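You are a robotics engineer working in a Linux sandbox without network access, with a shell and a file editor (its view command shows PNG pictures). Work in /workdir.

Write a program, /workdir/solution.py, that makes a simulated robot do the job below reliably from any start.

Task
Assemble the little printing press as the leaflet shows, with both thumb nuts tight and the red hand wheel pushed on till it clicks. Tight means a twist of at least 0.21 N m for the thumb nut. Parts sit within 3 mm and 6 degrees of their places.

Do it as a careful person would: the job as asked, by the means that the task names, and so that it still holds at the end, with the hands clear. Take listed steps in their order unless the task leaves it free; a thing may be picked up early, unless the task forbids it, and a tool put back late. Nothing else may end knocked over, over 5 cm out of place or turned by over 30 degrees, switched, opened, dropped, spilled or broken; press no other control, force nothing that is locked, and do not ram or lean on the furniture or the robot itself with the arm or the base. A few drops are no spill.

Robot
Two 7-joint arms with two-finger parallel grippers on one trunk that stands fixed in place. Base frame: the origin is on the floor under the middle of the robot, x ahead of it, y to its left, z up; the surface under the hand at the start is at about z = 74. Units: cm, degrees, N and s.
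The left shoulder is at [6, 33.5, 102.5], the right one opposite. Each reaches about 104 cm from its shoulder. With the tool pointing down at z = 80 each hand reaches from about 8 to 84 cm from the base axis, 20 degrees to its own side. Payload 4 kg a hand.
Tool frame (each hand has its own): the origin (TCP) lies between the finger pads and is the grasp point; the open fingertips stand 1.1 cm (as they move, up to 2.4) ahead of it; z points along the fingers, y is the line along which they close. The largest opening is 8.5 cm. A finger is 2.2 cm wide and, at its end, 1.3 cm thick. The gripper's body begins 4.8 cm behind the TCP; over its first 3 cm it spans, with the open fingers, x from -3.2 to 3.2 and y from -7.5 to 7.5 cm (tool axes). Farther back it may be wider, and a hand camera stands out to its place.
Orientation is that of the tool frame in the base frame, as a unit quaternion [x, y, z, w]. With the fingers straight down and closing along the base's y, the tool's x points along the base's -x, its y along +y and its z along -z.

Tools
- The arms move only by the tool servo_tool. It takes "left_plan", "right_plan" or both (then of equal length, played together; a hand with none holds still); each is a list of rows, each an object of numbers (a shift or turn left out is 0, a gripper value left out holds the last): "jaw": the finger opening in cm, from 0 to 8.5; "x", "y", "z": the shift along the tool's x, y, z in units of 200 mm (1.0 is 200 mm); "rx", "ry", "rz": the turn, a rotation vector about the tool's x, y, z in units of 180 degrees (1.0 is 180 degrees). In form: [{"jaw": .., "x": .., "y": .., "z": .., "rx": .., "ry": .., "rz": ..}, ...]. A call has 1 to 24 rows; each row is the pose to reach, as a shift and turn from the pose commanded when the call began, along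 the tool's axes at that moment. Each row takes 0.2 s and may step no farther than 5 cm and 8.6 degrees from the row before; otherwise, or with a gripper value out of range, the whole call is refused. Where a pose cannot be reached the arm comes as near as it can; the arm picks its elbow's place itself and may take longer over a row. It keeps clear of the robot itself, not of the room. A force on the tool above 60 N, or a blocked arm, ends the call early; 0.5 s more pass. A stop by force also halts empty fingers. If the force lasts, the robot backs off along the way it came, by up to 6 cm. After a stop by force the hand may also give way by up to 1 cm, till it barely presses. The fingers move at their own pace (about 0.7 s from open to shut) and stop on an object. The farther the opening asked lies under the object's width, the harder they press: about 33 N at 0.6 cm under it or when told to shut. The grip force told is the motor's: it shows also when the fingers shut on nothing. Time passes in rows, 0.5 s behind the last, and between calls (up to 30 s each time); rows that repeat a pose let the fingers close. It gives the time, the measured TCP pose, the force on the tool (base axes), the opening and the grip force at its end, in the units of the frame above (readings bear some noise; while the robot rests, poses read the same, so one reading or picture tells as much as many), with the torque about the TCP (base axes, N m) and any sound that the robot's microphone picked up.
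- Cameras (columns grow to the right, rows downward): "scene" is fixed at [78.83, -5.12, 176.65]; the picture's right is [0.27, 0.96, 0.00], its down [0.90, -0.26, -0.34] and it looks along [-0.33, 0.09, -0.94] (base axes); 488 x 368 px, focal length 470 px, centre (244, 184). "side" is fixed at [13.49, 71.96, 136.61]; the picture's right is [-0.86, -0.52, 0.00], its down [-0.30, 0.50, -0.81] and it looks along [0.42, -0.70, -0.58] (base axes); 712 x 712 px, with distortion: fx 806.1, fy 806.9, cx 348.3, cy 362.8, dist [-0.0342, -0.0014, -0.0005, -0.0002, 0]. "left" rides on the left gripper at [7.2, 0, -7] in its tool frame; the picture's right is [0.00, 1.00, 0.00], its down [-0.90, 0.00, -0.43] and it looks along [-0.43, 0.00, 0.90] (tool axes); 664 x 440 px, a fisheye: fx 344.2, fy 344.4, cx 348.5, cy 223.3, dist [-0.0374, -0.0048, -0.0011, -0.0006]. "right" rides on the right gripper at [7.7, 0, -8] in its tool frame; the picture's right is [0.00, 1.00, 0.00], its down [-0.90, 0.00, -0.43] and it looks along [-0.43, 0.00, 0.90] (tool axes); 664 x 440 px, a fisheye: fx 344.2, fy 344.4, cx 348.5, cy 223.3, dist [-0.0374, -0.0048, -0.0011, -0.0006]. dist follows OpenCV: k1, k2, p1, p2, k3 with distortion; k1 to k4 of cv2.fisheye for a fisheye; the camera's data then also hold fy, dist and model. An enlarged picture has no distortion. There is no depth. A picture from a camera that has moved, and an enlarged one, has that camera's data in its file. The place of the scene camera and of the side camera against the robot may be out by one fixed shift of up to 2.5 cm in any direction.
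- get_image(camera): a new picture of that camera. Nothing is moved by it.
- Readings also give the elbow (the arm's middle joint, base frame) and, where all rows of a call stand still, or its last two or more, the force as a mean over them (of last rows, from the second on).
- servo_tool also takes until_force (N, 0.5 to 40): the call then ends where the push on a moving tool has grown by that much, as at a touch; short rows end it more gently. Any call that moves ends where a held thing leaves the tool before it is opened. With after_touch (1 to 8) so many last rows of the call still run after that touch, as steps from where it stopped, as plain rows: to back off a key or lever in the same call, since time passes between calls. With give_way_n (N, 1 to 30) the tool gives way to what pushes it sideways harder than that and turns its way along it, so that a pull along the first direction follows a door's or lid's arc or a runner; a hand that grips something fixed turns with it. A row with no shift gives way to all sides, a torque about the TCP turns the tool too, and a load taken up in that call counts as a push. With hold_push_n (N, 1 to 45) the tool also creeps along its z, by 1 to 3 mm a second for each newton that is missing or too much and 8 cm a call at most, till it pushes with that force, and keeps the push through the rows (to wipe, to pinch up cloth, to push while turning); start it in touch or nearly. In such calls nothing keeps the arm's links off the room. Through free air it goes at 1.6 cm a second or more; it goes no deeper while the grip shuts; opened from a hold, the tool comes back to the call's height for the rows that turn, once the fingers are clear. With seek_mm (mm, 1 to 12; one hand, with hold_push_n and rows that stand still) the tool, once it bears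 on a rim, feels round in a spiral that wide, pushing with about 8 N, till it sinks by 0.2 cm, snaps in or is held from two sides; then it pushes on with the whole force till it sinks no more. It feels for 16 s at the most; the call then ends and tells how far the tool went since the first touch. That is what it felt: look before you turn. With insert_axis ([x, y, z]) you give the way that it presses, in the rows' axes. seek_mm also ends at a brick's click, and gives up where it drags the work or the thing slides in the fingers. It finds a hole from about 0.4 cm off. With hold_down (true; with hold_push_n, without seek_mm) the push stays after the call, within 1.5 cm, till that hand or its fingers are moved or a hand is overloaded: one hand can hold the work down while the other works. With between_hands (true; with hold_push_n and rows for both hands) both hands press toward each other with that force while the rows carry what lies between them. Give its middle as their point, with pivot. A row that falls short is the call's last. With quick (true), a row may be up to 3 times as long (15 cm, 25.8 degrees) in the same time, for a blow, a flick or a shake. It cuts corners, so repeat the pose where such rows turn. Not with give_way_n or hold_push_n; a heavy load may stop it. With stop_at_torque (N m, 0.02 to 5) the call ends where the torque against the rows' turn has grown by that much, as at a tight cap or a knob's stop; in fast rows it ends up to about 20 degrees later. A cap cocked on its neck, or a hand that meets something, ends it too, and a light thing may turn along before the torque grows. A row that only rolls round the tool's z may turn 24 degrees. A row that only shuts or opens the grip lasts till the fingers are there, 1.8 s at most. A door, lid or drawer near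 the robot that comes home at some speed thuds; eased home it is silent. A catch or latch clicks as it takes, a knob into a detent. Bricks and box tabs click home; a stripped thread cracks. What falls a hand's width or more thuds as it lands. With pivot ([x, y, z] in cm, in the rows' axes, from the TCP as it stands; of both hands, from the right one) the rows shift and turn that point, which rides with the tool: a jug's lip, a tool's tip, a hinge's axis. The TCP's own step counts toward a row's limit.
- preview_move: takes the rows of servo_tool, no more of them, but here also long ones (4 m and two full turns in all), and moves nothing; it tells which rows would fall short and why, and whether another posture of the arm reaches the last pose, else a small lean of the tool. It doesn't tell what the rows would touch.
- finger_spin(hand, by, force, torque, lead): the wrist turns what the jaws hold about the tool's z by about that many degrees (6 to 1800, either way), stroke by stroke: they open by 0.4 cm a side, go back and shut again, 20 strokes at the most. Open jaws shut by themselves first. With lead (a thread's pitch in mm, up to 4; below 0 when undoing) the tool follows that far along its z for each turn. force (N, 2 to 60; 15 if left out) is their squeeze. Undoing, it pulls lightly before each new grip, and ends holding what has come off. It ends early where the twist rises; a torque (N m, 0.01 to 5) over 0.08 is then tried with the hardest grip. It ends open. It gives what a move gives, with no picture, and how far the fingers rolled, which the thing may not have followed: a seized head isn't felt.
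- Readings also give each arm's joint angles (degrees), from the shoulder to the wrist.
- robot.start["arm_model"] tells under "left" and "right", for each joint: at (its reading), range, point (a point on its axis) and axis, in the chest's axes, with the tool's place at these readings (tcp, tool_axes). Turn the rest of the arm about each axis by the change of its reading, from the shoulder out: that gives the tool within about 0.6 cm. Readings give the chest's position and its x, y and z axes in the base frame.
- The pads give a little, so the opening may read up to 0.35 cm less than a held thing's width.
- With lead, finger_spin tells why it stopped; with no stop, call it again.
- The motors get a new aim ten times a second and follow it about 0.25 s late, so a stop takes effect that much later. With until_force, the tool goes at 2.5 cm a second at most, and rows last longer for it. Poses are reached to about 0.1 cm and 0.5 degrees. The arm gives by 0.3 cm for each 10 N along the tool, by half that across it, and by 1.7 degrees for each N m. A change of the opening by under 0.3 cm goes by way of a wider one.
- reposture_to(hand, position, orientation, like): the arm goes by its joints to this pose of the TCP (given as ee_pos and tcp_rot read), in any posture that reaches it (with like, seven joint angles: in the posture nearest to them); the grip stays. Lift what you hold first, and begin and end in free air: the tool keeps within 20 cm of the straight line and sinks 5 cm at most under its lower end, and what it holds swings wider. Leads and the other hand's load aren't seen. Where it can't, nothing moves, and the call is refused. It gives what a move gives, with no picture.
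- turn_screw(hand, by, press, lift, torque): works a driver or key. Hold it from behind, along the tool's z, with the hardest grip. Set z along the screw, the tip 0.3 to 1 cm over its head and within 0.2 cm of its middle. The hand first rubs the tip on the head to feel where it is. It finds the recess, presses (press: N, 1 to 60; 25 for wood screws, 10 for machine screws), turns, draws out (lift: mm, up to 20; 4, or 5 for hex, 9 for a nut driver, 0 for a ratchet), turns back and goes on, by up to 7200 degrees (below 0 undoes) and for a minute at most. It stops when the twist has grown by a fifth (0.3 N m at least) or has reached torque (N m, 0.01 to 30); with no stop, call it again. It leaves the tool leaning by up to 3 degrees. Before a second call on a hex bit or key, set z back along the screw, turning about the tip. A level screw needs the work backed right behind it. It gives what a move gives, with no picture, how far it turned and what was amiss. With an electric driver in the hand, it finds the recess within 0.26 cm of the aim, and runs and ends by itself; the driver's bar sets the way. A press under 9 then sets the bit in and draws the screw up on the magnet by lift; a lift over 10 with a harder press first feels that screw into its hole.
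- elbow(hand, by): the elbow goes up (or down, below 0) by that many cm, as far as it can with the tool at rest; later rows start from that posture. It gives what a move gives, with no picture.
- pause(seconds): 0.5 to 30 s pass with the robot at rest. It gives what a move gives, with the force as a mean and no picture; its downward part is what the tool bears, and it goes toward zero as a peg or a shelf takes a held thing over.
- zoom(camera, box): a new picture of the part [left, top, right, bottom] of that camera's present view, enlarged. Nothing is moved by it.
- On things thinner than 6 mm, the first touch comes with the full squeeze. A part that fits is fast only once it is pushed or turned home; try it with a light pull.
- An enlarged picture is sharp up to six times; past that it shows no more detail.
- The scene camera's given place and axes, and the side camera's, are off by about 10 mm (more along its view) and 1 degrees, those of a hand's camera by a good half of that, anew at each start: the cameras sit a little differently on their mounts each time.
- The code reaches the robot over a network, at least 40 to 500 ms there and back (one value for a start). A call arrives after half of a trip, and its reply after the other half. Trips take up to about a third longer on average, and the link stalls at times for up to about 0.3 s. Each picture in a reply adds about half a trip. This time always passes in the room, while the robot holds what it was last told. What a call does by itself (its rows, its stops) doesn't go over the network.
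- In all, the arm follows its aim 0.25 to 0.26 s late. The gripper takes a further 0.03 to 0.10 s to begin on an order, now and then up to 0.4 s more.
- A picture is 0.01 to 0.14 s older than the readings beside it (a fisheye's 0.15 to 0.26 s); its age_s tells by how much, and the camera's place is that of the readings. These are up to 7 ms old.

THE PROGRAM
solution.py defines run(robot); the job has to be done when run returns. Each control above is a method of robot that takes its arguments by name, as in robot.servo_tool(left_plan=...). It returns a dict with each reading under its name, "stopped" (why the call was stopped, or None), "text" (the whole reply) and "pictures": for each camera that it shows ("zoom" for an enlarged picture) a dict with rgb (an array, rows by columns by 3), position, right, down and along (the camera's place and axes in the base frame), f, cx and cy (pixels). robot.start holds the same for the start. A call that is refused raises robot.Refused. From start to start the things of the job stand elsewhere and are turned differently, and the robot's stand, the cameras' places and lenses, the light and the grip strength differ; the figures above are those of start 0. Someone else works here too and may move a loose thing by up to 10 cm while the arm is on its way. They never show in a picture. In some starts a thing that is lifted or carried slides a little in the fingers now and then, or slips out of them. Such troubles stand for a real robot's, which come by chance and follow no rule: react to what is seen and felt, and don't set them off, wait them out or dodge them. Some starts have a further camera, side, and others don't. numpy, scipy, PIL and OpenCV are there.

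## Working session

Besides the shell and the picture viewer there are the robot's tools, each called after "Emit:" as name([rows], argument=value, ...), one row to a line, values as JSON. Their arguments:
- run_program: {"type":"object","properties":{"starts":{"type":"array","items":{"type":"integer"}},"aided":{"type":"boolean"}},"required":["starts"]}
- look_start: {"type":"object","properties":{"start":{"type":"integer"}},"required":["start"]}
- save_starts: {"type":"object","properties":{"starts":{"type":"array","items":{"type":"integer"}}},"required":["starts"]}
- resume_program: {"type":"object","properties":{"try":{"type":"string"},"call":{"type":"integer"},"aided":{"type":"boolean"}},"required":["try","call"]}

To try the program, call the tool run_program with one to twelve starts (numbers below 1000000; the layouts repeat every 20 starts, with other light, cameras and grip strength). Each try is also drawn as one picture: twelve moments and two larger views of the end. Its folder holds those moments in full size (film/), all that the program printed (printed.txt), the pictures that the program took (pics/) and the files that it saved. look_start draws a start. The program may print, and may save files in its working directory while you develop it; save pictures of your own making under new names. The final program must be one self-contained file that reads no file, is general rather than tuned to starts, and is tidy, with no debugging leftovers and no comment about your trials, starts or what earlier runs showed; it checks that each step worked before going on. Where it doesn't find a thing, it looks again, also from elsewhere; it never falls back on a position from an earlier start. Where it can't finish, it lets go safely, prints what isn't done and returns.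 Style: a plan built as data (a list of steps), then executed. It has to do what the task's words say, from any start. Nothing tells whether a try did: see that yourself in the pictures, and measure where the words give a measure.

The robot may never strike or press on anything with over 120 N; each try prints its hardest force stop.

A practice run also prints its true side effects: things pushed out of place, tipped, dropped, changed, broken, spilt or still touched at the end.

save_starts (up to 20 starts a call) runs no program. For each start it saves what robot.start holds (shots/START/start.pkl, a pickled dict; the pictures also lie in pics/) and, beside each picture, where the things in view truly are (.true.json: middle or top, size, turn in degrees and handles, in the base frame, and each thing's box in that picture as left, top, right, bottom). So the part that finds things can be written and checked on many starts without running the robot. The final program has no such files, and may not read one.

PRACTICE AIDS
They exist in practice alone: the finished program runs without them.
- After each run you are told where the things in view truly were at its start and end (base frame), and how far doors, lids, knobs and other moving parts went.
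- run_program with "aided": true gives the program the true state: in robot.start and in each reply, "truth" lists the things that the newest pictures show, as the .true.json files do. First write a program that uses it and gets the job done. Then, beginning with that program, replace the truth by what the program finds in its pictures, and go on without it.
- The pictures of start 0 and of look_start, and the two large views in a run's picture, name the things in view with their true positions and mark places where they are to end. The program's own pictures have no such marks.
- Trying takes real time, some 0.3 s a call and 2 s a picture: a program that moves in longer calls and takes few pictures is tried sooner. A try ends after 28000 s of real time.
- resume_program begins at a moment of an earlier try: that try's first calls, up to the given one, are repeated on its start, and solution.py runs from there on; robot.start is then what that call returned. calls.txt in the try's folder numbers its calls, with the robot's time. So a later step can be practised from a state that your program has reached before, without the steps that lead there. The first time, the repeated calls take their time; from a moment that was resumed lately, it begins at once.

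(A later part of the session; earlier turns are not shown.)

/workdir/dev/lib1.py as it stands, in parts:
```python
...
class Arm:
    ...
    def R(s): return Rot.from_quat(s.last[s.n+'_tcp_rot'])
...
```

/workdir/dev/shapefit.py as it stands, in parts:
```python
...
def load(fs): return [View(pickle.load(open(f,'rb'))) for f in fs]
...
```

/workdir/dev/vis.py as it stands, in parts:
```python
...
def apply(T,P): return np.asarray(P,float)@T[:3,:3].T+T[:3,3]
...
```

```bash
cd /workdir; cat dev/expb.py; cat solution.py | tail -120; cat dev/mont.py
```

```text
def tip(w): return 2.4-5.72*(0.9947-np.sqrt(1-(w/11.44-0.1028)**2))
F0=np.array([50.2,0,74.6])
def rep(A,tag):
    r=A.last; print(f"{tag:10s}",round(r['t'],1),A.n,A.p.tolist(),'F',A.F,'T',A.T,'gap',A.gap,r[A.n+'_grip_force'],(r['stopped'] or '')[:300],[ (k,v) for k,v in r.items() if not k.startswith(('left','right','chest')) and k not in('t','text','pictures','stopped','truth')] or '')
def fine(A,p,R):
    A.go(p,R,hold=1)
    for _ in range(2):
        if np.abs(A.p-p).max()>0.025 or np.degrees((A.R.inv()*R).magnitude())>0.15: A.go(p,R,hold=1)
def pick(A,p,yaw,w,name):
    R=Rz(yaw)*DOWN; p=np.array(p,float)
    A.go(np.r_[A.p[:2],max(A.p[2],97)])
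    A.go(np.r_[p[:2],97],R,jaw=min(8.5,w+1.6))
    A.go(p+[0,0,4],R,hold=1); snap(A.r,A,name+'_pre',[(p-[0,0,2],130)])
    fine(A,p+[0,0,2.5],R)
    A.go(p,R,step=.5,until_force=5,hold=1); rep(A,'at')
    A.jaw(0); rep(A,'shut')
    A.go(p+[0,0,4],R,step=1.5,hold=1); rep(A,'up'); snap(A.r,A,name+'_held',[(A.p-[0,0,2],130)])
    A.go(np.r_[p[:2],97],R)
def place(A,p,yaw,w,name,above,B=None):
    R=Rz(yaw)*DOWN; p=F0+p
    A.go(np.r_[p[:2],97],R)
    fine(A,p+[0,0,above],R); rep(A,'above'); snap(A.r,A,name+'_over',[(A.p-[0,0,2],130)])
    if B: snap(A.r,B,name+'_oth',[(A.p-[0,0,1],90)])
    while A.p[2]>p[2]+0.6:
        z=max(p[2]+0.4,A.p[2]-2.)
        r=A.go(np.r_[p[:2],z],R,step=.2,until_force=4); rep(A,'down')
        if r['stopped']: break
    r=A.go(p-[0,0,.5],R,step=.06,until_force=4); rep(A,'touch'); print('   rel',A.p-p)
    A.call('pause',seconds=1); rep(A,'rest')
    if B: snap(A.r,B,name+'_oth2',[(A.p+[0,0,2],130)])
def release(A,w):
    A.jaw(w+1.0); rep(A,'open')
    A.go(A.p+[0,0,3],step=1); A.go(np.r_[A.p[:2],99])
def watch(A,sg):
    p,Q=look_pose(F0+[0,0,8],36,-90 if sg>0 else -270,60,0); A.go(np.r_[p[:2],100],Q); A.go(p,Q); A.pred=A.q
        if w<0 and not force:
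            print('UNREACHABLE',s.n,p,w,np.round(q)); return None
        while path:
            part,path=path[:20],path[20:]
            rows=s.rows(part,jaw)
            if not path: rows+=[rows[-1]]*hold
            r=s.call('servo_tool',**{s.n+'_plan':rows},**kw)
            if r['stopped']: print('stopped:',r['stopped']); break
        s.pred=q
        return r
    def jaw(s,w):
        return s.call('servo_tool',**{s.n+'_plan':[{'jaw':float(w)}]})
def arms(robot,first=None):
    st={'first':first or robot.start,'last':robot.start}
    return Arm(robot,'left',st),Arm(robot,'right',st)
def save(name,pic):
    cv2.imwrite(name+'.png',pic['rgb'][:,:,::-1]); pickle.dump(pic,open(name+'.pkl','wb'))
def project(pic,P):
    P=np.atleast_2d(P)-pic['position']
    X=P@pic['right']; Y=P@pic['down']; Z=P@pic['along']
    if pic.get('model')=='fisheye':
        r=np.hypot(X,Y); th=np.arctan2(r,Z); k=pic['dist']
        td=th*(1+k[0]*th**2+k[1]*th**4+k[2]*th**6+k[3]*th**8); s=td/np.maximum(r,1e-9)
        return np.c_[pic['cx']+pic['f']*X*s,pic['cy']+pic['fy']*Y*s]
    x=X/Z;y=Y/Z
    if pic.get('model')=='radial':
        k1,k2,p1,p2,k3=pic['dist']; r2=x*x+y*y; g=1+k1*r2+k2*r2**2+k3*r2**3
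        x,y=x*g+2*p1*x*y+p2*(r2+2*x*x),y*g+p1*(r2+2*y*y)+2*p2*x*y
    return np.c_[pic['cx']+pic['f']*x,pic['cy']+pic.get('fy',pic['f'])*y]
def zoom_at(robot,pic,cam,P,half):
    u,v=project(pic,np.array(P,float))[0]
    H,W=pic['rgb'].shape[:2]
    u=np.clip(u,half,W-half); v=np.clip(v,half,H-half)
    return robot.zoom(camera=cam,box=[int(x) for x in (u-half,v-half,u+half,v+half)])['pictures']['zoom']
def look_pose(target,dist,yaw,pitch,aim=0):
    """pitch: lean of the line of sight from straight down; aim: how far above the picture's middle the target is"""
    R=Rz(yaw)*Ry(25.5-pitch-aim)*DOWN
    al=(Rz(yaw)*Ry(-pitch)).apply([0,0,-1])
    cam=np.array(target,float)-al*dist
    return cam-R.apply([7.7,0,-8]),R
def snap(robot,A,name,targets=(),full=True):
    r=A.call('pause',seconds=0.5)
    pic=robot.get_image(camera=A.n)['pictures'][A.n]
    rd={k:v for k,v in r.items() if k not in('pictures','text')}
    pic['rd']=rd; pic['hand']=A.n
    save(name,pic)
    for k,(P,half) in enumerate(targets):
        q=zoom_at(robot,pic,A.n,P,half); q['rd']=rd; q['hand']=A.n; save(f'{name}_z{k}',q)
    print(name,A.p,np.round(A.R.inv().apply(pic['position']-A.p),3),A.q,np.round(A.q-A.pred))
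def tip(w): return 2.4-5.72*(0.9947-np.sqrt(1-(w/11.44-0.1028)**2))
F0=np.array([50.2,0,74.6])
def rep(A,tag):
    r=A.last; print(f"{tag:10s}",round(r['t'],1),A.n,A.p.tolist(),'F',A.F,'T',A.T,'gap',A.gap,r[A.n+'_grip_force'],(r['stopped'] or '')[:300],[ (k,v) for k,v in r.items() if not k.startswith(('left','right','chest')) and k not in('t','text','pictures','stopped','truth')] or '')
def fine(A,p,R):
    A.go(p,R,hold=1)
    for _ in range(2):
        if np.abs(A.p-p).max()>0.025 or np.degrees((A.R.inv()*R).magnitude())>0.15: A.go(p,R,hold=1)
def pick(A,p,yaw,w,name):
    R=Rz(yaw)*DOWN; p=np.array(p,float)
    A.go(np.r_[A.p[:2],max(A.p[2],97)])
    A.go(np.r_[p[:2],97],R,jaw=min(8.5,w+1.6))
    A.go(p+[0,0,4],R,hold=1); snap(A.r,A,name+'_pre',[(p-[0,0,2],130)])
    fine(A,p+[0,0,2.5],R)
    A.go(p,R,step=.5,until_force=5,hold=1); rep(A,'at')
    A.jaw(0); rep(A,'shut')
    A.go(p+[0,0,4],R,step=1.5,hold=1); rep(A,'up'); snap(A.r,A,name+'_held',[(A.p-[0,0,2],130)])
    A.go(np.r_[p[:2],97],R)
def place(A,p,yaw,w,name,above,B=None):
    R=Rz(yaw)*DOWN; p=F0+p
    A.go(np.r_[p[:2],97],R)
    fine(A,p+[0,0,above],R); rep(A,'above'); snap(A.r,A,name+'_over',[(A.p-[0,0,2],130)])
    if B: snap(A.r,B,name+'_oth',[(A.p-[0,0,1],90)])
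    while A.p[2]>p[2]+0.6:
        z=max(p[2]+0.4,A.p[2]-2.)
        r=A.go(np.r_[p[:2],z],R,step=.2,until_force=4); rep(A,'down')
        if r['stopped']: break
    r=A.go(p-[0,0,.5],R,step=.06,until_force=4); rep(A,'touch'); print('   rel',A.p-p)
    A.call('pause',seconds=1); rep(A,'rest')
    if B: snap(A.r,B,name+'_oth2',[(A.p+[0,0,2],130)])
def release(A,w):
    A.jaw(w+1.0); rep(A,'open')
    A.go(A.p+[0,0,3],step=1); A.go(np.r_[A.p[:2],99])
def watch(A,sg):
    p,Q=look_pose(F0+[0,0,8],36,-90 if sg>0 else -270,60,0); A.go(np.r_[p[:2],100],Q); A.go(p,Q); A.pred=A.q
def short(r): return '\n'.join(l for l in r['text'].split('\n') if not l.startswith(('left','chest','right_elbow','truth','right_j','right j')))
def run(robot):
    first=pickle.load(open('/workdir/shots/0/start.pkl','rb'))
    L,R=arms(robot,first)
    L.pred=L.q
    Q=Rx(4.4)*Rz(-91.2)*DOWN; p=np.array([44.99,-39.82,74.92])+Rx(4.4).apply([0,0,-.15+tip(2.9)])
    R.go(np.r_[p[:2],95],Q,jaw=4.4); fine(R,p+[0,0,2],Q); R.go(p,Q,step=.3,until_force=4); fine(R,p,Q); R.jaw(0); rep(R,'shut'); err=Q.inv().apply(R.p-p); print(err)
    R.go(p+[0,0,4]); R.go(np.r_[p[:2],97])
    Q=Rz(-200)*DOWN; p=F0+[-4.2,-2,12.35+.7+tip(2.9)]+Q.apply([err[0],0,0])
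    R.go(np.r_[p[:2],97],Q); R.go(R.p,Rz(-155-R.q[6])*Q); Q=R.R; print(R.q)
    Q=Rz(np.degrees(np.arctan2(*(-Q.as_matrix()[1::-1,0]))))*DOWN; p=F0+[-4.2,-2,12.35+.7+tip(2.9)]+Q.apply([err[0],0,0])
    fine(R,p+[0,0,.6],Q); rep(R,'above')
    R.go(p-[0,0,1.5],Q,step=.08,until_force=4); rep(R,'touch'); print(R.p-p)
    def roll(a,dz,n,**kw):
        rows=[{'rz':a*k/n/180,'z':dz*k/n/20} for k in range(1,n+1)]
        q0=R.q[6]; r=R.call('servo_tool',right_plan=rows,**kw); rep(R,f'roll{R.q[6]-q0:.0f}'); print('   ',R.q); return r
    sgn=1
    for i in range(10):
        r=roll(300,.104,20,stop_at_torque=.15)
        if r['stopped']: break
        R.jaw(4.); roll(-300,0,13); R.jaw(0); rep(R,'shut')
    R.call('pause',seconds=1); print(short(R.last))
    for i in range(8):
        r=roll(2,0,2); R.call('pause',seconds=.5); rep(R,'   p')
        if abs(R.T[2])>.33: break
    R.jaw(4.); rep(R,'open'); R.go(R.p+[0,0,8])
    Q=Rz(-180)*DOWN; p=np.array([44.61-.9,-24.96,77.93+1.2])
    R.go(np.r_[p[:2],97],Q,jaw=7.5); fine(R,p+[0,0,5],Q); snap(robot,R,'wheel_pre',[(p-[0,0,1],130)]); R.go(p,Q,step=.4,until_force=5); fine(R,p,Q); R.jaw(0); rep(R,'shut'); err=R.p-p
    R.go(R.p+[0,0,4],step=1); snap(robot,R,'wheel_held',[(R.p-[0,0,1],130)]); R.go(np.r_[p[:2],97])
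    p=F0+[-8.2,0,7.57+1.2]+err*[1,0,1]
    R.go(np.r_[p[:2]-[2.6,0],97],Q); fine(R,p-[2.6,0,0],Q); rep(R,'front'); snap(robot,R,'wheel_over',[(R.p-[0,0,1],130)]); snap(robot,L,'wheel_oth',[(R.p-[0,0,1],70)])
    for f in (6,10,14,18,22,26,30):
        r=R.go(p+[.5,0,0],Q,step=.1,until_force=f); print(f,R.p-p); print(short(r))
        snap(robot,L,f'wheel_oth{f}',[(R.p-[0,0,1],70)])
        if 'click' in r['text']: break
    R.jaw(7.5); R.go(R.p+[0,0,10])
import sys,cv2,numpy as np
out,cols=sys.argv[1],int(sys.argv[2]); fs=sys.argv[3:]
ims=[cv2.imread(f) for f in fs]
h=max(i.shape[0] for i in ims); w=max(i.shape[1] for i in ims)
rows=(len(ims)+cols-1)//cols
M=np.zeros((rows*h,cols*w,3),np.uint8)
for k,i in enumerate(ims):
    M[k//cols*h:k//cols*h+i.shape[0],k%cols*w:k%cols*w+i.shape[1]]=i
    cv2.putText(M,fs[k].split('/')[-1][:-4],(k%cols*w+3,k//cols*h+14),0,0.5,(255,0,255),1)
cv2.imwrite(out,M)
```

View /workdir/start0/pics/000_scene.png

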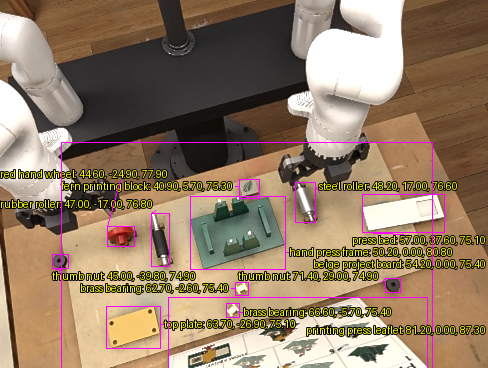

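```bash
cd /workdir; ls shots/0 shots/0/pics; cat shots/0/pics/*left*.true.json | head -c 3000; python dev/mont.py /tmp/m.png 3 shots/{0,1,2,3,4,5}/pics/*left.png shots/{0,1,2,3,4,5}/pics/*right.png; python -c "
import pickle
par,T,X=pickle.load(open('/tmp/fr.pkl','rb')); print({k:round(float(v),3) for k,v in par.items()}); print(T)"; ls runs/006_start0 | head -100
```

```text
shots/0:
pics
start.pkl

shots/0/pics:
000_left.json
000_left.png
000_left.true.json
000_right.json
000_right.png
000_right.true.json
000_scene.json
000_scene.png
000_scene.true.json
000_side.json
000_side.png
000_side.true.json
{"time_s": 0.0, "things": [{"name": "steel roller", "centre": [48.2, 17.0, 76.6], "size": [2.8, 2.8, 10.0], "yaw": -90.0, "tilt": 90, "foot_top_z": [75.0, 78.2], "box": [348, 64, 377, 157]}, {"name": "rubber roller", "centre": [47.0, -17.0, 76.8], "size": [2.8, 2.8, 12.4], "yaw": -90.0, "tilt": 90, "foot_top_z": [75.2, 78.4], "box": [75, 73, 124, 177]}, {"name": "press bed", "centre": [57.0, 37.6, 75.1], "size": [17.6, 5.6, 1.1], "yaw": 83.0, "tilt": 0, "foot_top_z": [74.6, 75.7], "box": [455, 153, 582, 216]}, {"name": "fern printing block", "centre": [40.9, 5.7, 75.3], "size": [4.0, 3.6, 1.4], "yaw": 87.0, "tilt": 0, "foot_top_z": [74.6, 76.0], "box": [232, 30, 278, 68]}, {"name": "brass bearing", "centre": [62.7, -2.6, 75.4], "size": [2.0, 2.1, 1.6], "yaw": -170.0, "tilt": 0, "foot_top_z": [74.6, 76.2], "box": [199, 222, 219, 242]}, {"name": "brass bearing", "centre": [66.6, -5.7, 75.4], "size": [2.0, 2.1, 1.6], "yaw": 23.0, "tilt": 0, "foot_top_z": [74.6, 76.2], "box": [183, 247, 206, 269]}, {"name": "top plate", "centre": [63.7, -26.9, 75.1], "size": [5.8, 10.4, 1.0], "yaw": 0.0, "tilt": 0, "foot_top_z": [74.6, 75.6], "box": [62, 218, 113, 255]}, {"name": "thumb nut",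 "centre": [71.4, 29.0, 74.9], "size": [3.0, 3.0, 1.7], "yaw": -129.0, "tilt": 3, "foot_top_z": [73.9, 75.8], "box": [437, 275, 460, 297]}, {"name": "thumb nut", "centre": [45.0, -39.8, 74.9], "size": [3.0, 3.0, 1.7], "yaw": -16.0, "tilt": 4, "foot_top_z": [73.9, 75.9], "box": [15, 125, 30, 148]}, {"name": "red hand wheel", "centre": [44.6, -24.9, 77.9], "size": [5.8, 5.8, 3.2], "yaw": -90.0, "tilt": 90, "foot_top_z": [75.0, 80.8], "box": [35, 104, 74, 140]}, {"name": "hand press frame", "centre": [50.2, 0.0, 80.8], "size": [19.0, 12.0, 12.4], "yaw": -90.0, "tilt": 0, "foot_top_z": [74.6, 86.9], "box": [132, 74, 300, 210]}, {"name": "beige project board", "centre": [54.2, 0.0, 75.4], "size": [78.0, 32.0, 2.8], "yaw": -90.0, "tilt": 0, "foot_top_z": [74.0, 76.8], "box": [9, 42, 563, 272]}, {"name": "printing press leaflet", "centre": [81.2, 0.0, 87.3], "size": [42.0, 19.3, 26.5], "yaw": -90.0, "tilt": 0, "foot_top_z": [74.0, 100.5], "box": [100, 273, 403, 506]}]}{'bx': 6.0, 'by': 9.5, 'bz': 0.571, 'ci': 3.621, 'co': 4.796, 'cb': 4.203, 'ct': 2.891, 'ch': 9.699, 'sw': 0.666, 'sn': 0.451, 'sz': 7.015, 's0': 2.198, 'cw': 0.236, 'chh': 0.22, 'sy0': 6.128, 'sy1': 7.059, 'sx': 3.382, 'sh': 3.985, 'lx': 2.93, 'lh': 4.388, 'px': 4.203, 'py': 1.999, 'pr': 0.39, 'ph': 12.227, 'dh': 10.543, 'dr': 0.38, 'st': -0.08, 'ny': 2.202, 'nx0': 5.061, 'nx1': 5.88}
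[[ 9.99999924e-01 -3.46696112e-04 -1.76655382e-04  5.01777958e+01]
 [ 3.46882094e-04  9.99999385e-01  1.05385212e-03  1.19241359e-01]
 [ 1.76289907e-04 -1.05391332e-03  9.99999429e-01  7.47554920e+01]
 [ 0.00000000e+00  0.00000000e+00  0.00000000e+00  1.00000000e+00]]
bear1.pkl
bear1.png
bear1_z0.pkl
bear1_z0.png
bear2.pkl
bear2.png
bear2_z0.pkl
bear2_z0.png
bed0.pkl
bed0.png
bed0_z0.pkl
bed0_z0.png
bed1.pkl
bed1.png
bed1_z0.pkl
bed1_z0.png
bed2.pkl
bed2.png
bed2_z0.pkl
bed2_z0.png
calls.txt
f00.pkl
f00.png
f00_z0.pkl
f00_z0.png
f00_z1.pkl
f00_z1.png
f00_z2.pkl
f00_z2.png
f01.pkl
f01.png
f01_z0.pkl
f01_z0.png
f01_z1.pkl
f01_z1.png
f01_z2.pkl
f01_z2.png
f02.pkl
f02.png
f02_z0.pkl
f02_z0.png
f02_z1.pkl
f02_z1.png
f02_z2.pkl
f02_z2.png
f03.pkl
f03.png
f03_z0.pkl
f03_z0.png
f03_z1.pkl
f03_z1.png
f03_z2.pkl
f03_z2.png
f04.pkl
f04.png
f04_z0.pkl
f04_z0.png
f04_z1.pkl
f04_z1.png
f04_z2.pkl
f04_z2.png
f05.pkl
f05.png
f05_z0.pkl
f05_z0.png
f05_z1.pkl
f05_z1.png
f05_z2.pkl
f05_z2.png
f06.pkl
f06.png
f06_z0.pkl
f06_z0.png
f06_z1.pkl
f06_z1.png
f06_z2.pkl
f06_z2.png
f07.pkl
f07.png
f07_z0.pkl
f07_z0.png
f07_z1.pkl
f07_z1.png
f07_z2.pkl
f07_z2.png
f08.pkl
f08.png
f08_z0.pkl
f08_z0.png
f08_z1.pkl
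f08_z1.png
f08_z2.pkl
f08_z2.png
f09.pkl
f09.png
f09_z0.pkl
f09_z0.png
f09_z1.pkl
f09_z1.png
f09_z2.pkl
```

View /tmp/m.png

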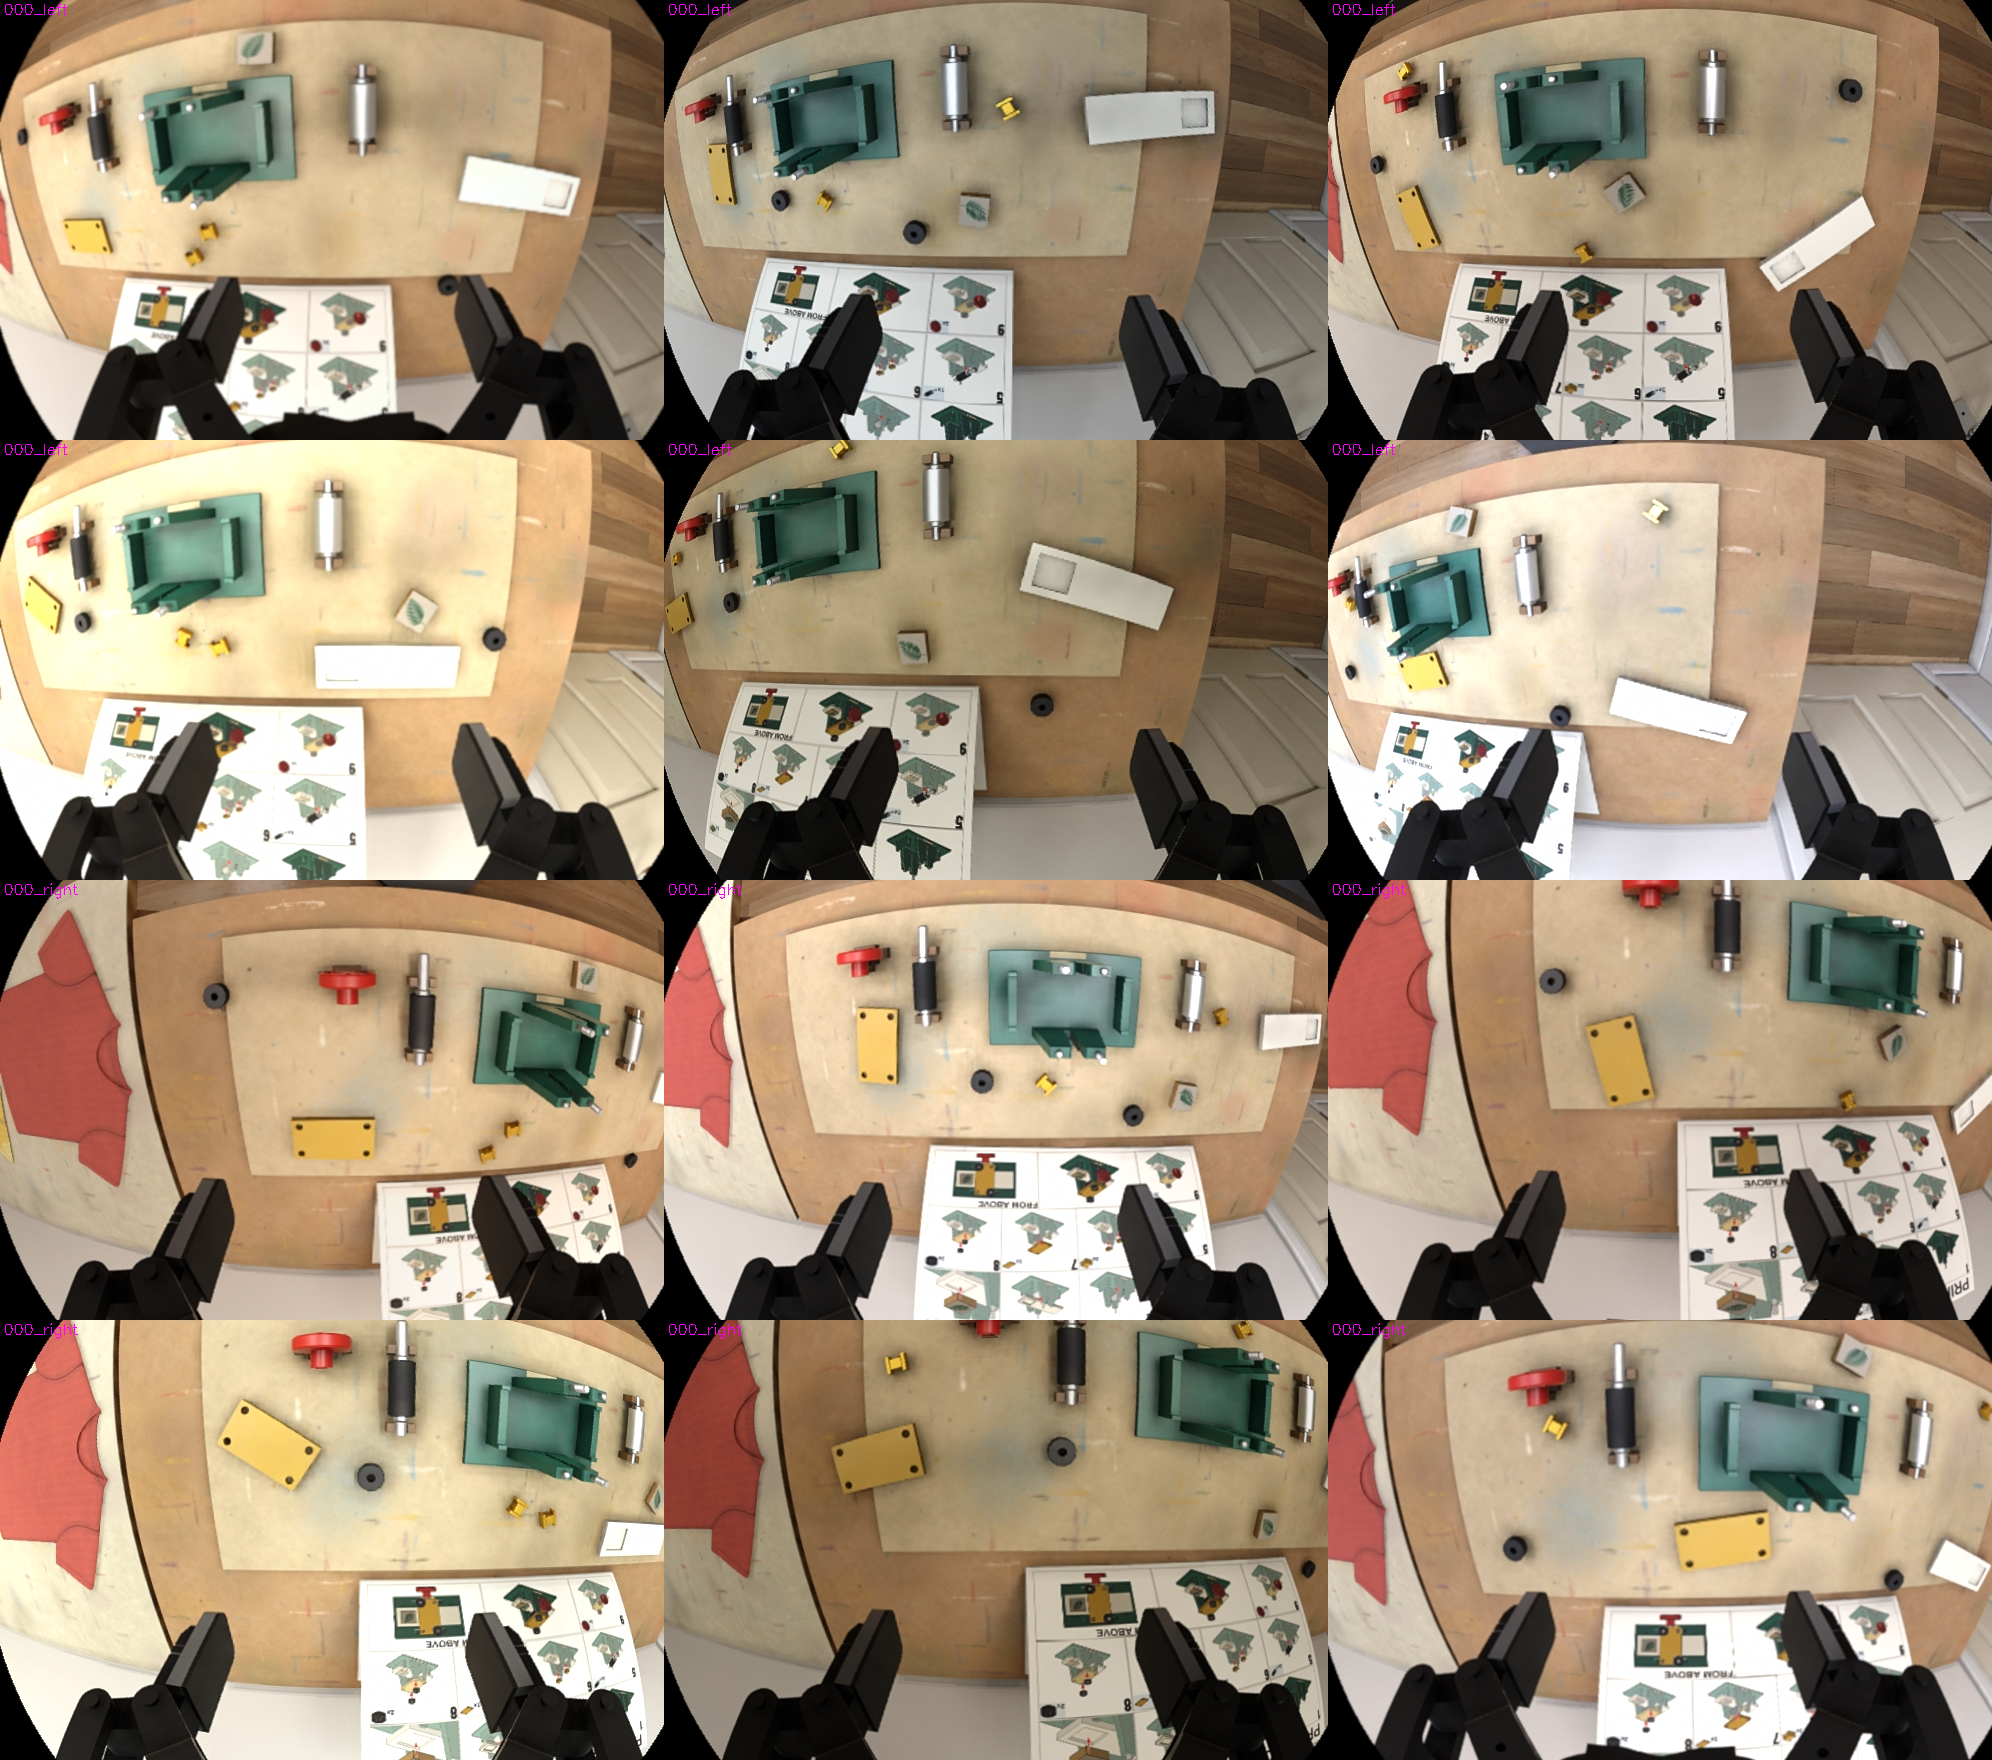

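```bash
cd /workdir; df -h . /tmp | cat; du -sh runs; ls runs/009_start0 runs/009_start0/pics | head -40; cat runs/009_start0/pics/$(ls runs/009_start0/pics | grep zoom | grep -v true | grep json | head -1); echo; head -5 runs/009_start0/calls.txt | cut -c1-300; python - <<'E'
import pickle,numpy as np,json,glob
p=pickle.load(open('runs/006_start0/f03.pkl','rb')); z=pickle.load(open('runs/006_start0/f03_z0.pkl','rb'))
for q in (p,z): print({k:v for k,v in q.items() if k not in('rgb','rd')})
print(p['rd'])
for s in range(20):
    th={}
    for f in glob.glob(f'shots/{s}/pics/*.true.json'):
        for t in json.load(open(f))['things']: th[(t['name'],tuple(t['centre']))]=t
    F=[t for t in th.values() if 'frame' in t['name']][0]; c=np.array(F['centre'])
    print(s,c[:2],' | '.join(f"{t['name'].split()[-1][:4]} {t['centre'][0]-c[0]:.0f},{t['centre'][1]-c[1]:.0f}"+(f" t{t['tilt']}" if t['tilt'] not in(0,90) else '') for t in th.values() if t['name'].split()[-1] in('bed','block','bearing','plate','nut')))
E
```

```text
Filesystem      Size  Used Avail Use% Mounted on
/dev/vda        252G  2.2G   80G   3% /
/dev/vda        252G  2.2G   80G   3% /
658M	runs
runs/009_start0:
calls.txt
film
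film.png
pics
printed.txt
solution.py
wheel_held.pkl
wheel_held.png
wheel_held_z0.pkl
wheel_held_z0.png
wheel_oth.pkl
wheel_oth.png
wheel_oth10.pkl
wheel_oth10.png
wheel_oth10_z0.pkl
wheel_oth10_z0.png
wheel_oth14.pkl
wheel_oth14.png
wheel_oth14_z0.pkl
wheel_oth14_z0.png
wheel_oth18.pkl
wheel_oth18.png
wheel_oth18_z0.pkl
wheel_oth18_z0.png
wheel_oth22.pkl
wheel_oth22.png
wheel_oth22_z0.pkl
wheel_oth22_z0.png
wheel_oth26.pkl
wheel_oth26.png
wheel_oth26_z0.pkl
wheel_oth26_z0.png
wheel_oth30.pkl
wheel_oth30.png
wheel_oth30_z0.pkl
wheel_oth30_z0.png
wheel_oth6.pkl
wheel_oth6.png
wheel_oth6_z0.pkl
{"position": [51.31, -24.82, 92.11], "right": [-0.0016, -1.0, 0.005], "down": [-0.9039, 0.0036, 0.4276], "along": [-0.4276, -0.0038, -0.9039], "f": 767.3, "cx": 327.6, "cy": 278.9, "age_s": 0.157}
1 4.9 s servo_tool
2 9.5 s servo_tool
3 10.6 s servo_tool
4 11.7 s servo_tool
5 16.7 s servo_tool
{'position': array([ 39.4 ,  10.81, 106.01]), 'right': array([ 0.7037,  0.7105, -0.0042]), 'down': array([ 0.6162, -0.6072,  0.5016]), 'along': array([ 0.3538, -0.3556, -0.8651]), 'f': 344.2, 'cx': 348.5, 'cy': 223.3, 'fy': 344.4, 'dist': array([-0.0374, -0.0048, -0.0011, -0.0006]), 'model': 'fisheye', 'age_s': 0.159, 'hand': 'right'}
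{'position': array([ 39.4 ,  10.81, 106.01]), 'right': array([ 0.7037,  0.7105, -0.0042]), 'down': array([ 0.6162, -0.6072,  0.5016]), 'along': array([ 0.3537, -0.3556, -0.8651]), 'f': 821.1, 'cx': 333.3, 'cy': 326.7, 'age_s': 0.163, 'hand': 'right'}
{'stopped': None, 't': 31.2, 'left_ee_pos': [39.98, 41.88, 104.91], 'left_tcp_rot': [0.708, 0.707, -0.002, 0.001], 'left_ft_force': [0.2, -0.1, -0.6], 'left_mean force': [0.03, -0.07, -0.32], 'left_torque': [0.01, -0.03, -0.01], 'left_finger_gap': 8.5, 'left_grip_force': 0.0, 'left_joint angles': [-1.9, 6.5, 15.0, 99.2, -2.0, 74.7, -72.6], 'left_elbow': [10.75, 34.02, 144.3], 'right_ee_pos': [45.31, 4.84, 98.6], 'right_tcp_rot': [0.38, 0.924, -0.017, 0.037], 'right_ft_force': [-0.7, -0.2, 0.1], 'right_mean force': [0.05, -0.15, -0.03], 'right_torque': [-0.02, -0.01, -0.02], 'right_finger_gap': 8.51, 'right_grip_force': 0.0, 'right_joint angles': [24.7, 42.0, -44.8, 67.7, 32.7, 82.8, 68.7], 'right_elbow': [31.49, -21.89, 134.14], 'chest position': [-0.0, -0.02, 102.49], 'chest axes': [[1.0, 0.0, 0.0], [0.0, 1.0, 0.0], [0.0, 0.0, 1.0]]}
0 [50.2  0. ] bed 7,38 | bloc -9,6 | bear 12,-3 | bear 16,-6 | plat 14,-27 | nut 21,29 t3 | nut -5,-40 t4
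1 [ 40.2 -10. ] bed 0,40 t3 | bloc 13,18 | bear 0,23 | bear 11,-2 | plat 6,-25 | nut 16,11 | nut 11,-10
2 [40.2  0. ] bed 18,33 | bloc 10,7 | bear 19,1 | bear -10,-26 | plat 14,-29 | nut -4,34 | nut 3,-36
3 [45.2  5. ] bed 15,24 | bloc 8,27 | bear 12,3 | bear 11,-2 | plat 4,-31 | nut 11,37 | nut 8,-20
4 [40.2  0. ] bed 8,35 | bloc 16,13 | bear -10,5 | bear -2,-35 | plat 8,-38 | nut 24,29 | nut 8,-18
5 [50.2  0. ] bed 17,35 | bloc -10,7 | bear -9,32 | bear -1,-24 | plat 12,-6 | nut 18,18 | nut 12,-31
6 [40.2  0. ] bed 15,35 | bloc -11,28 | bear 9,7 | bear -7,-33 | plat 16,-10 | nut -6,34 | nut 7,-34
7 [35.2 -5. ] bed 14,34 | bloc -9,25 | bear -7,38 | bear -6,-31 | plat 13,-13 | nut 18,3 | nut 7,-31
8 [40.2  5. ] bed 13,29 | bloc -10,8 | bear 1,37 | bear -13,-30 t39 | plat 13,-1 | nut -13,28 t38 | nut -11,-2
9 [45.2  5. ] bed 15,24 | bloc -8,28 | bear 21,27 t34 | bear 11,-9 | plat 15,-26 | nut 6,36 | nut -4,-38
10 [45.2  5. ] bed 13,21 | bloc 1,36 | bear -11,11 | bear 13,-12 | plat 7,-26 | nut 7,37 | nut -8,-35
11 [45.2  5. ] bed 15,24 | bloc 4,26 | bear 6,34 | bear 8,-12 | plat 5,-27 | nut 12,10 | nut 2,-40 t3
12 [45.2  5. ] bed 10,26 | bloc -12,16 | bear 19,19 | bear 6,-15 | plat 12,-29 | nut 13,10 | nut -2,-40 t40
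13 [40.2 -5. ] bed 6,32 | bloc 17,4 | bear 16,10 | bear 11,-29 | plat 15,-6 | nut 10,11 | nut 14,-23
14 [50.2  0. ] bed -4,39 | bloc 7,23 | bear 7,35 | bear 6,-25 | plat 14,-12 | nut 9,4 | nut -4,-40 t38
15 [45.2  0. ] bed 14,28 | bloc 8,37 | bear 12,9 | bear 2,-22 | plat 18,-28 | nut -4,37 | nut -10,-6
16 [45.2 15. ] bed 14,-4 | bloc 8,36 | bear 10,8 | bear -2,-36 | plat 9,-28 | nut -13,16 t26 | nut -12,-29
17 [45.2 -5. ] bed 12,33 | bloc -3,31 | bear 3,46 | bear -11,-24 | plat 10,-36 | nut -10,16 | nut -9,-10
18 [50.2  0. ] bed 17,28 | bloc 8,17 | bear -7,36 | bear -8,-34 | plat 10,-22 | nut -8,22 | nut 11,-33
19 [35.2 -5. ] bed 15,20 | bloc -7,32 | bear -8,26 | bear 18,-7 | plat 12,-17 | nut 3,39 | nut 2,-35
```

```bash
cd /workdir; python - <<'E'
import pickle,numpy as np,json,glob
for n in ('f03','f03_z0','f03_z1','f03_z2','f07','f07_z1','f07_z2'):
    q=pickle.load(open(f'runs/006_start0/{n}.pkl','rb')); print(n,q['along'],q['f'],q['cx'],q['cy'],q['rgb'].shape)
from scipy.spatial.transform import Rotation as Rot
for s in range(20):
    st=pickle.load(open(f'shots/{s}/start.pkl','rb')); o=''
    for h in ('left','right'):
        p=st['pictures'][h]; R=Rot.from_quat(st[h+'_tcp_rot'])
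        o+=f" {h} {np.round(R.inv().apply(p['position']-np.array(st[h+'_ee_pos'])),1)} {np.round(R.inv().apply(p['along']),3)} f{p['f']:.0f} c{p['cx']:.0f},{p['cy']:.0f} {p['rgb'].shape[:2]} tcp{np.round(st[h+'_ee_pos'])}"
    print(s,o)
E
ls runs/009_start0/pics | head; tail -5 runs/009_start0/calls.txt
```

```text
f03 [ 0.3538 -0.3556 -0.8651] 344.2 348.5 223.3 (440, 664, 3)
f03_z0 [ 0.3537 -0.3556 -0.8651] 821.1 333.3 326.7 (664, 664, 3)
f03_z1 [ 0.3537 -0.3556 -0.8651] 2211.6 602.6 374.3 (664, 664, 3)
f03_z2 [ 0.3537 -0.3556 -0.8651] 2144.6 95.6 -42.3 (664, 664, 3)
f07 [-5.015e-01 -4.000e-04 -8.652e-01] 344.2 348.5 223.3 (440, 664, 3)
f07_z1 [-5.016e-01 -5.000e-04 -8.651e-01] 2214.9 321.5 93.8 (664, 664, 3)
f07_z2 [-5.016e-01 -4.000e-04 -8.651e-01] 2166.5 321.7 734.5 (664, 664, 3)
0  left [ 7.3  0.  -7. ] [-0.431 -0.     0.903] f344 c348,223 (440, 664) tcp[ 52.  16. 103.] right [ 7.7  0.1 -8. ] [-0.431  0.     0.902] f344 c348,223 (440, 664) tcp[ 48. -25. 105.]
1  left [ 7.6  0.  -8. ] [-0.43   0.002  0.903] f344 c348,223 (440, 664) tcp[ 44.  13. 106.] right [ 7.6 -0.1 -8. ] [-0.43   0.002  0.903] f344 c348,223 (440, 664) tcp[ 43. -17. 109.]
2  left [ 7.7 -0.1 -8. ] [-0.43   0.001  0.903] f344 c348,223 (440, 664) tcp[ 44.  13. 106.] right [ 7.8  0.  -8. ] [-0.43   0.001  0.903] f344 c348,223 (440, 664) tcp[ 49. -23. 105.]
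3  left [ 7.7 -0.  -8. ] [-0.427 -0.001  0.904] f344 c348,223 (440, 664) tcp[ 49.  23. 105.] right [ 7.8 -0.1 -8. ] [-0.429 -0.001  0.904] f344 c348,223 (440, 664) tcp[ 52. -17. 104.]
4  left [ 7.6 -0.  -8. ] [-0.431 -0.     0.903] f344 c348,223 (440, 664) tcp[ 48.  25. 105.] right [ 7.7 -0.1 -8.1] [-0.431  0.001  0.902] f344 c348,223 (440, 664) tcp[ 49. -23. 103.]
5  left [ 7.7 -0.  -8. ] [-0.43  -0.001  0.903] f344 c348,223 (440, 664) tcp[ 50.  34. 105.] right [ 7.8  0.1 -8. ] [-0.43  -0.     0.903] f344 c348,223 (440, 664) tcp[ 53. -12. 101.]
6  left [ 7.7  0.1 -7.9] [-0.431 -0.     0.902] f344 c348,223 (440, 664) tcp[ 48.  25. 102.] right [ 7.6  0.  -8. ] [-0.432 -0.     0.902] f344 c348,223 (440, 664) tcp[ 43. -15. 111.]
7  left [ 7.8 -0.1 -8. ] [-0.429  0.     0.903] f344 c348,223 (440, 664) tcp[ 42.  19. 110.] right [ 7.8  0.1 -8.1] [-0.429  0.     0.903] f344 c348,223 (440, 664) tcp[ 44. -13. 105.]
8  left [ 7.6  0.1 -7.9] [-0.431 -0.001  0.902] f344 c348,223 (440, 664) tcp[ 45.  40. 106.] right [ 7.7 -0.1 -8. ] [-0.431 -0.001  0.902] f344 c348,223 (440, 664) tcp[ 38.  -0. 108.]
9  left [ 7.8  0.1 -7.9] [-0.429  0.     0.904] f344 c348,223 (440, 664) tcp[ 45.  30. 108.] right [ 7.6  0.1 -8.1] [-0.429  0.     0.904] f344 c348,223 (440, 664) tcp[ 43. -16. 107.]
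10  left [ 7.7  0.1 -7.9] [-0.429 -0.002  0.903] f344 c348,223 (440, 664) tcp[ 41.  21. 111.] right [ 7.6  0.1 -8.1] [-0.43  -0.001  0.903] f344 c348,223 (440, 664) tcp[ 50. -22. 100.]
11  left [ 7.6  0.  -7.9] [-0.428  0.001  0.904] f344 c348,223 (440, 664) tcp[ 46.  29. 105.] right [ 7.6 -0.1 -8. ] [-0.428  0.002  0.904] f344 c348,223 (440, 664) tcp[ 52. -17. 103.]
12  left [ 7.6  0.  -8. ] [-0.43  -0.002  0.903] f344 c348,223 (440, 664) tcp[ 46.  28. 105.] right [ 7.7 -0.1 -8.1] [-0.43  -0.001  0.903] f344 c348,223 (440, 664) tcp[ 45. -11. 104.]
13  left [ 7.8  0.  -7.9] [-0.431  0.001  0.902] f344 c348,223 (440, 664) tcp[ 44.  15. 109.] right [ 7.7  0.1 -8.1] [-0.43  -0.     0.903] f344 c348,223 (440, 664) tcp[ 42. -18. 110.]
14  left [ 7.8  0.1 -7.9] [-0.43   0.001  0.903] f344 c348,223 (440, 664) tcp[ 45.  31. 109.] right [ 7.6  0.1 -8. ] [-0.431  0.001  0.902] f344 c348,223 (440, 664) tcp[ 44. -12. 105.]
15  left [ 7.8  0.1 -8. ] [-0.43  -0.002  0.903] f344 c348,223 (440, 664) tcp[ 42.  18. 108.] right [ 7.7  0.1 -8. ] [-0.43  -0.001  0.903] f344 c348,223 (440, 664) tcp[ 43. -15. 106.]
16  left [ 7.7  0.1 -8. ] [-0.431  0.     0.902] f344 c348,223 (440, 664) tcp[ 54.  32. 101.] right [ 7.6 -0.  -8. ] [-0.43   0.001  0.903] f344 c348,223 (440, 664) tcp[ 45. -11. 109.]
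17  left [ 7.8  0.  -8. ] [-0.43  -0.001  0.903] f344 c348,223 (440, 664) tcp[ 49.  24. 107.] right [ 7.7  0.1 -8. ] [-0.43  -0.     0.903] f344 c348,223 (440, 664) tcp[ 51. -20. 103.]
18  left [ 7.6  0.  -7.9] [-0.429 -0.     0.903] f344 c348,223 (440, 664) tcp[ 42.  18. 108.] right [ 7.6 -0.1 -8. ] [-0.429 -0.     0.903] f344 c348,223 (440, 664) tcp[ 50. -22. 100.]
19  left [ 7.7 -0.1 -7.9] [-0.432  0.002  0.902] f344 c348,223 (440, 664) tcp[ 52.  17. 103.] right [ 7.8  0.  -8. ] [-0.432  0.002  0.902] f344 c348,223 (440, 664) tcp[ 47. -27. 108.]
376_right.json
376_right.png
377_zoom.json
377_zoom.png
386_right.json
386_right.png
387_zoom.json
387_zoom.png
394_right.json
394_right.png
376 629.9 s pause
377 630.3 s get_image
378 630.9 s zoom
379 633.0 s servo_tool
380 634.7 s servo_tool
```

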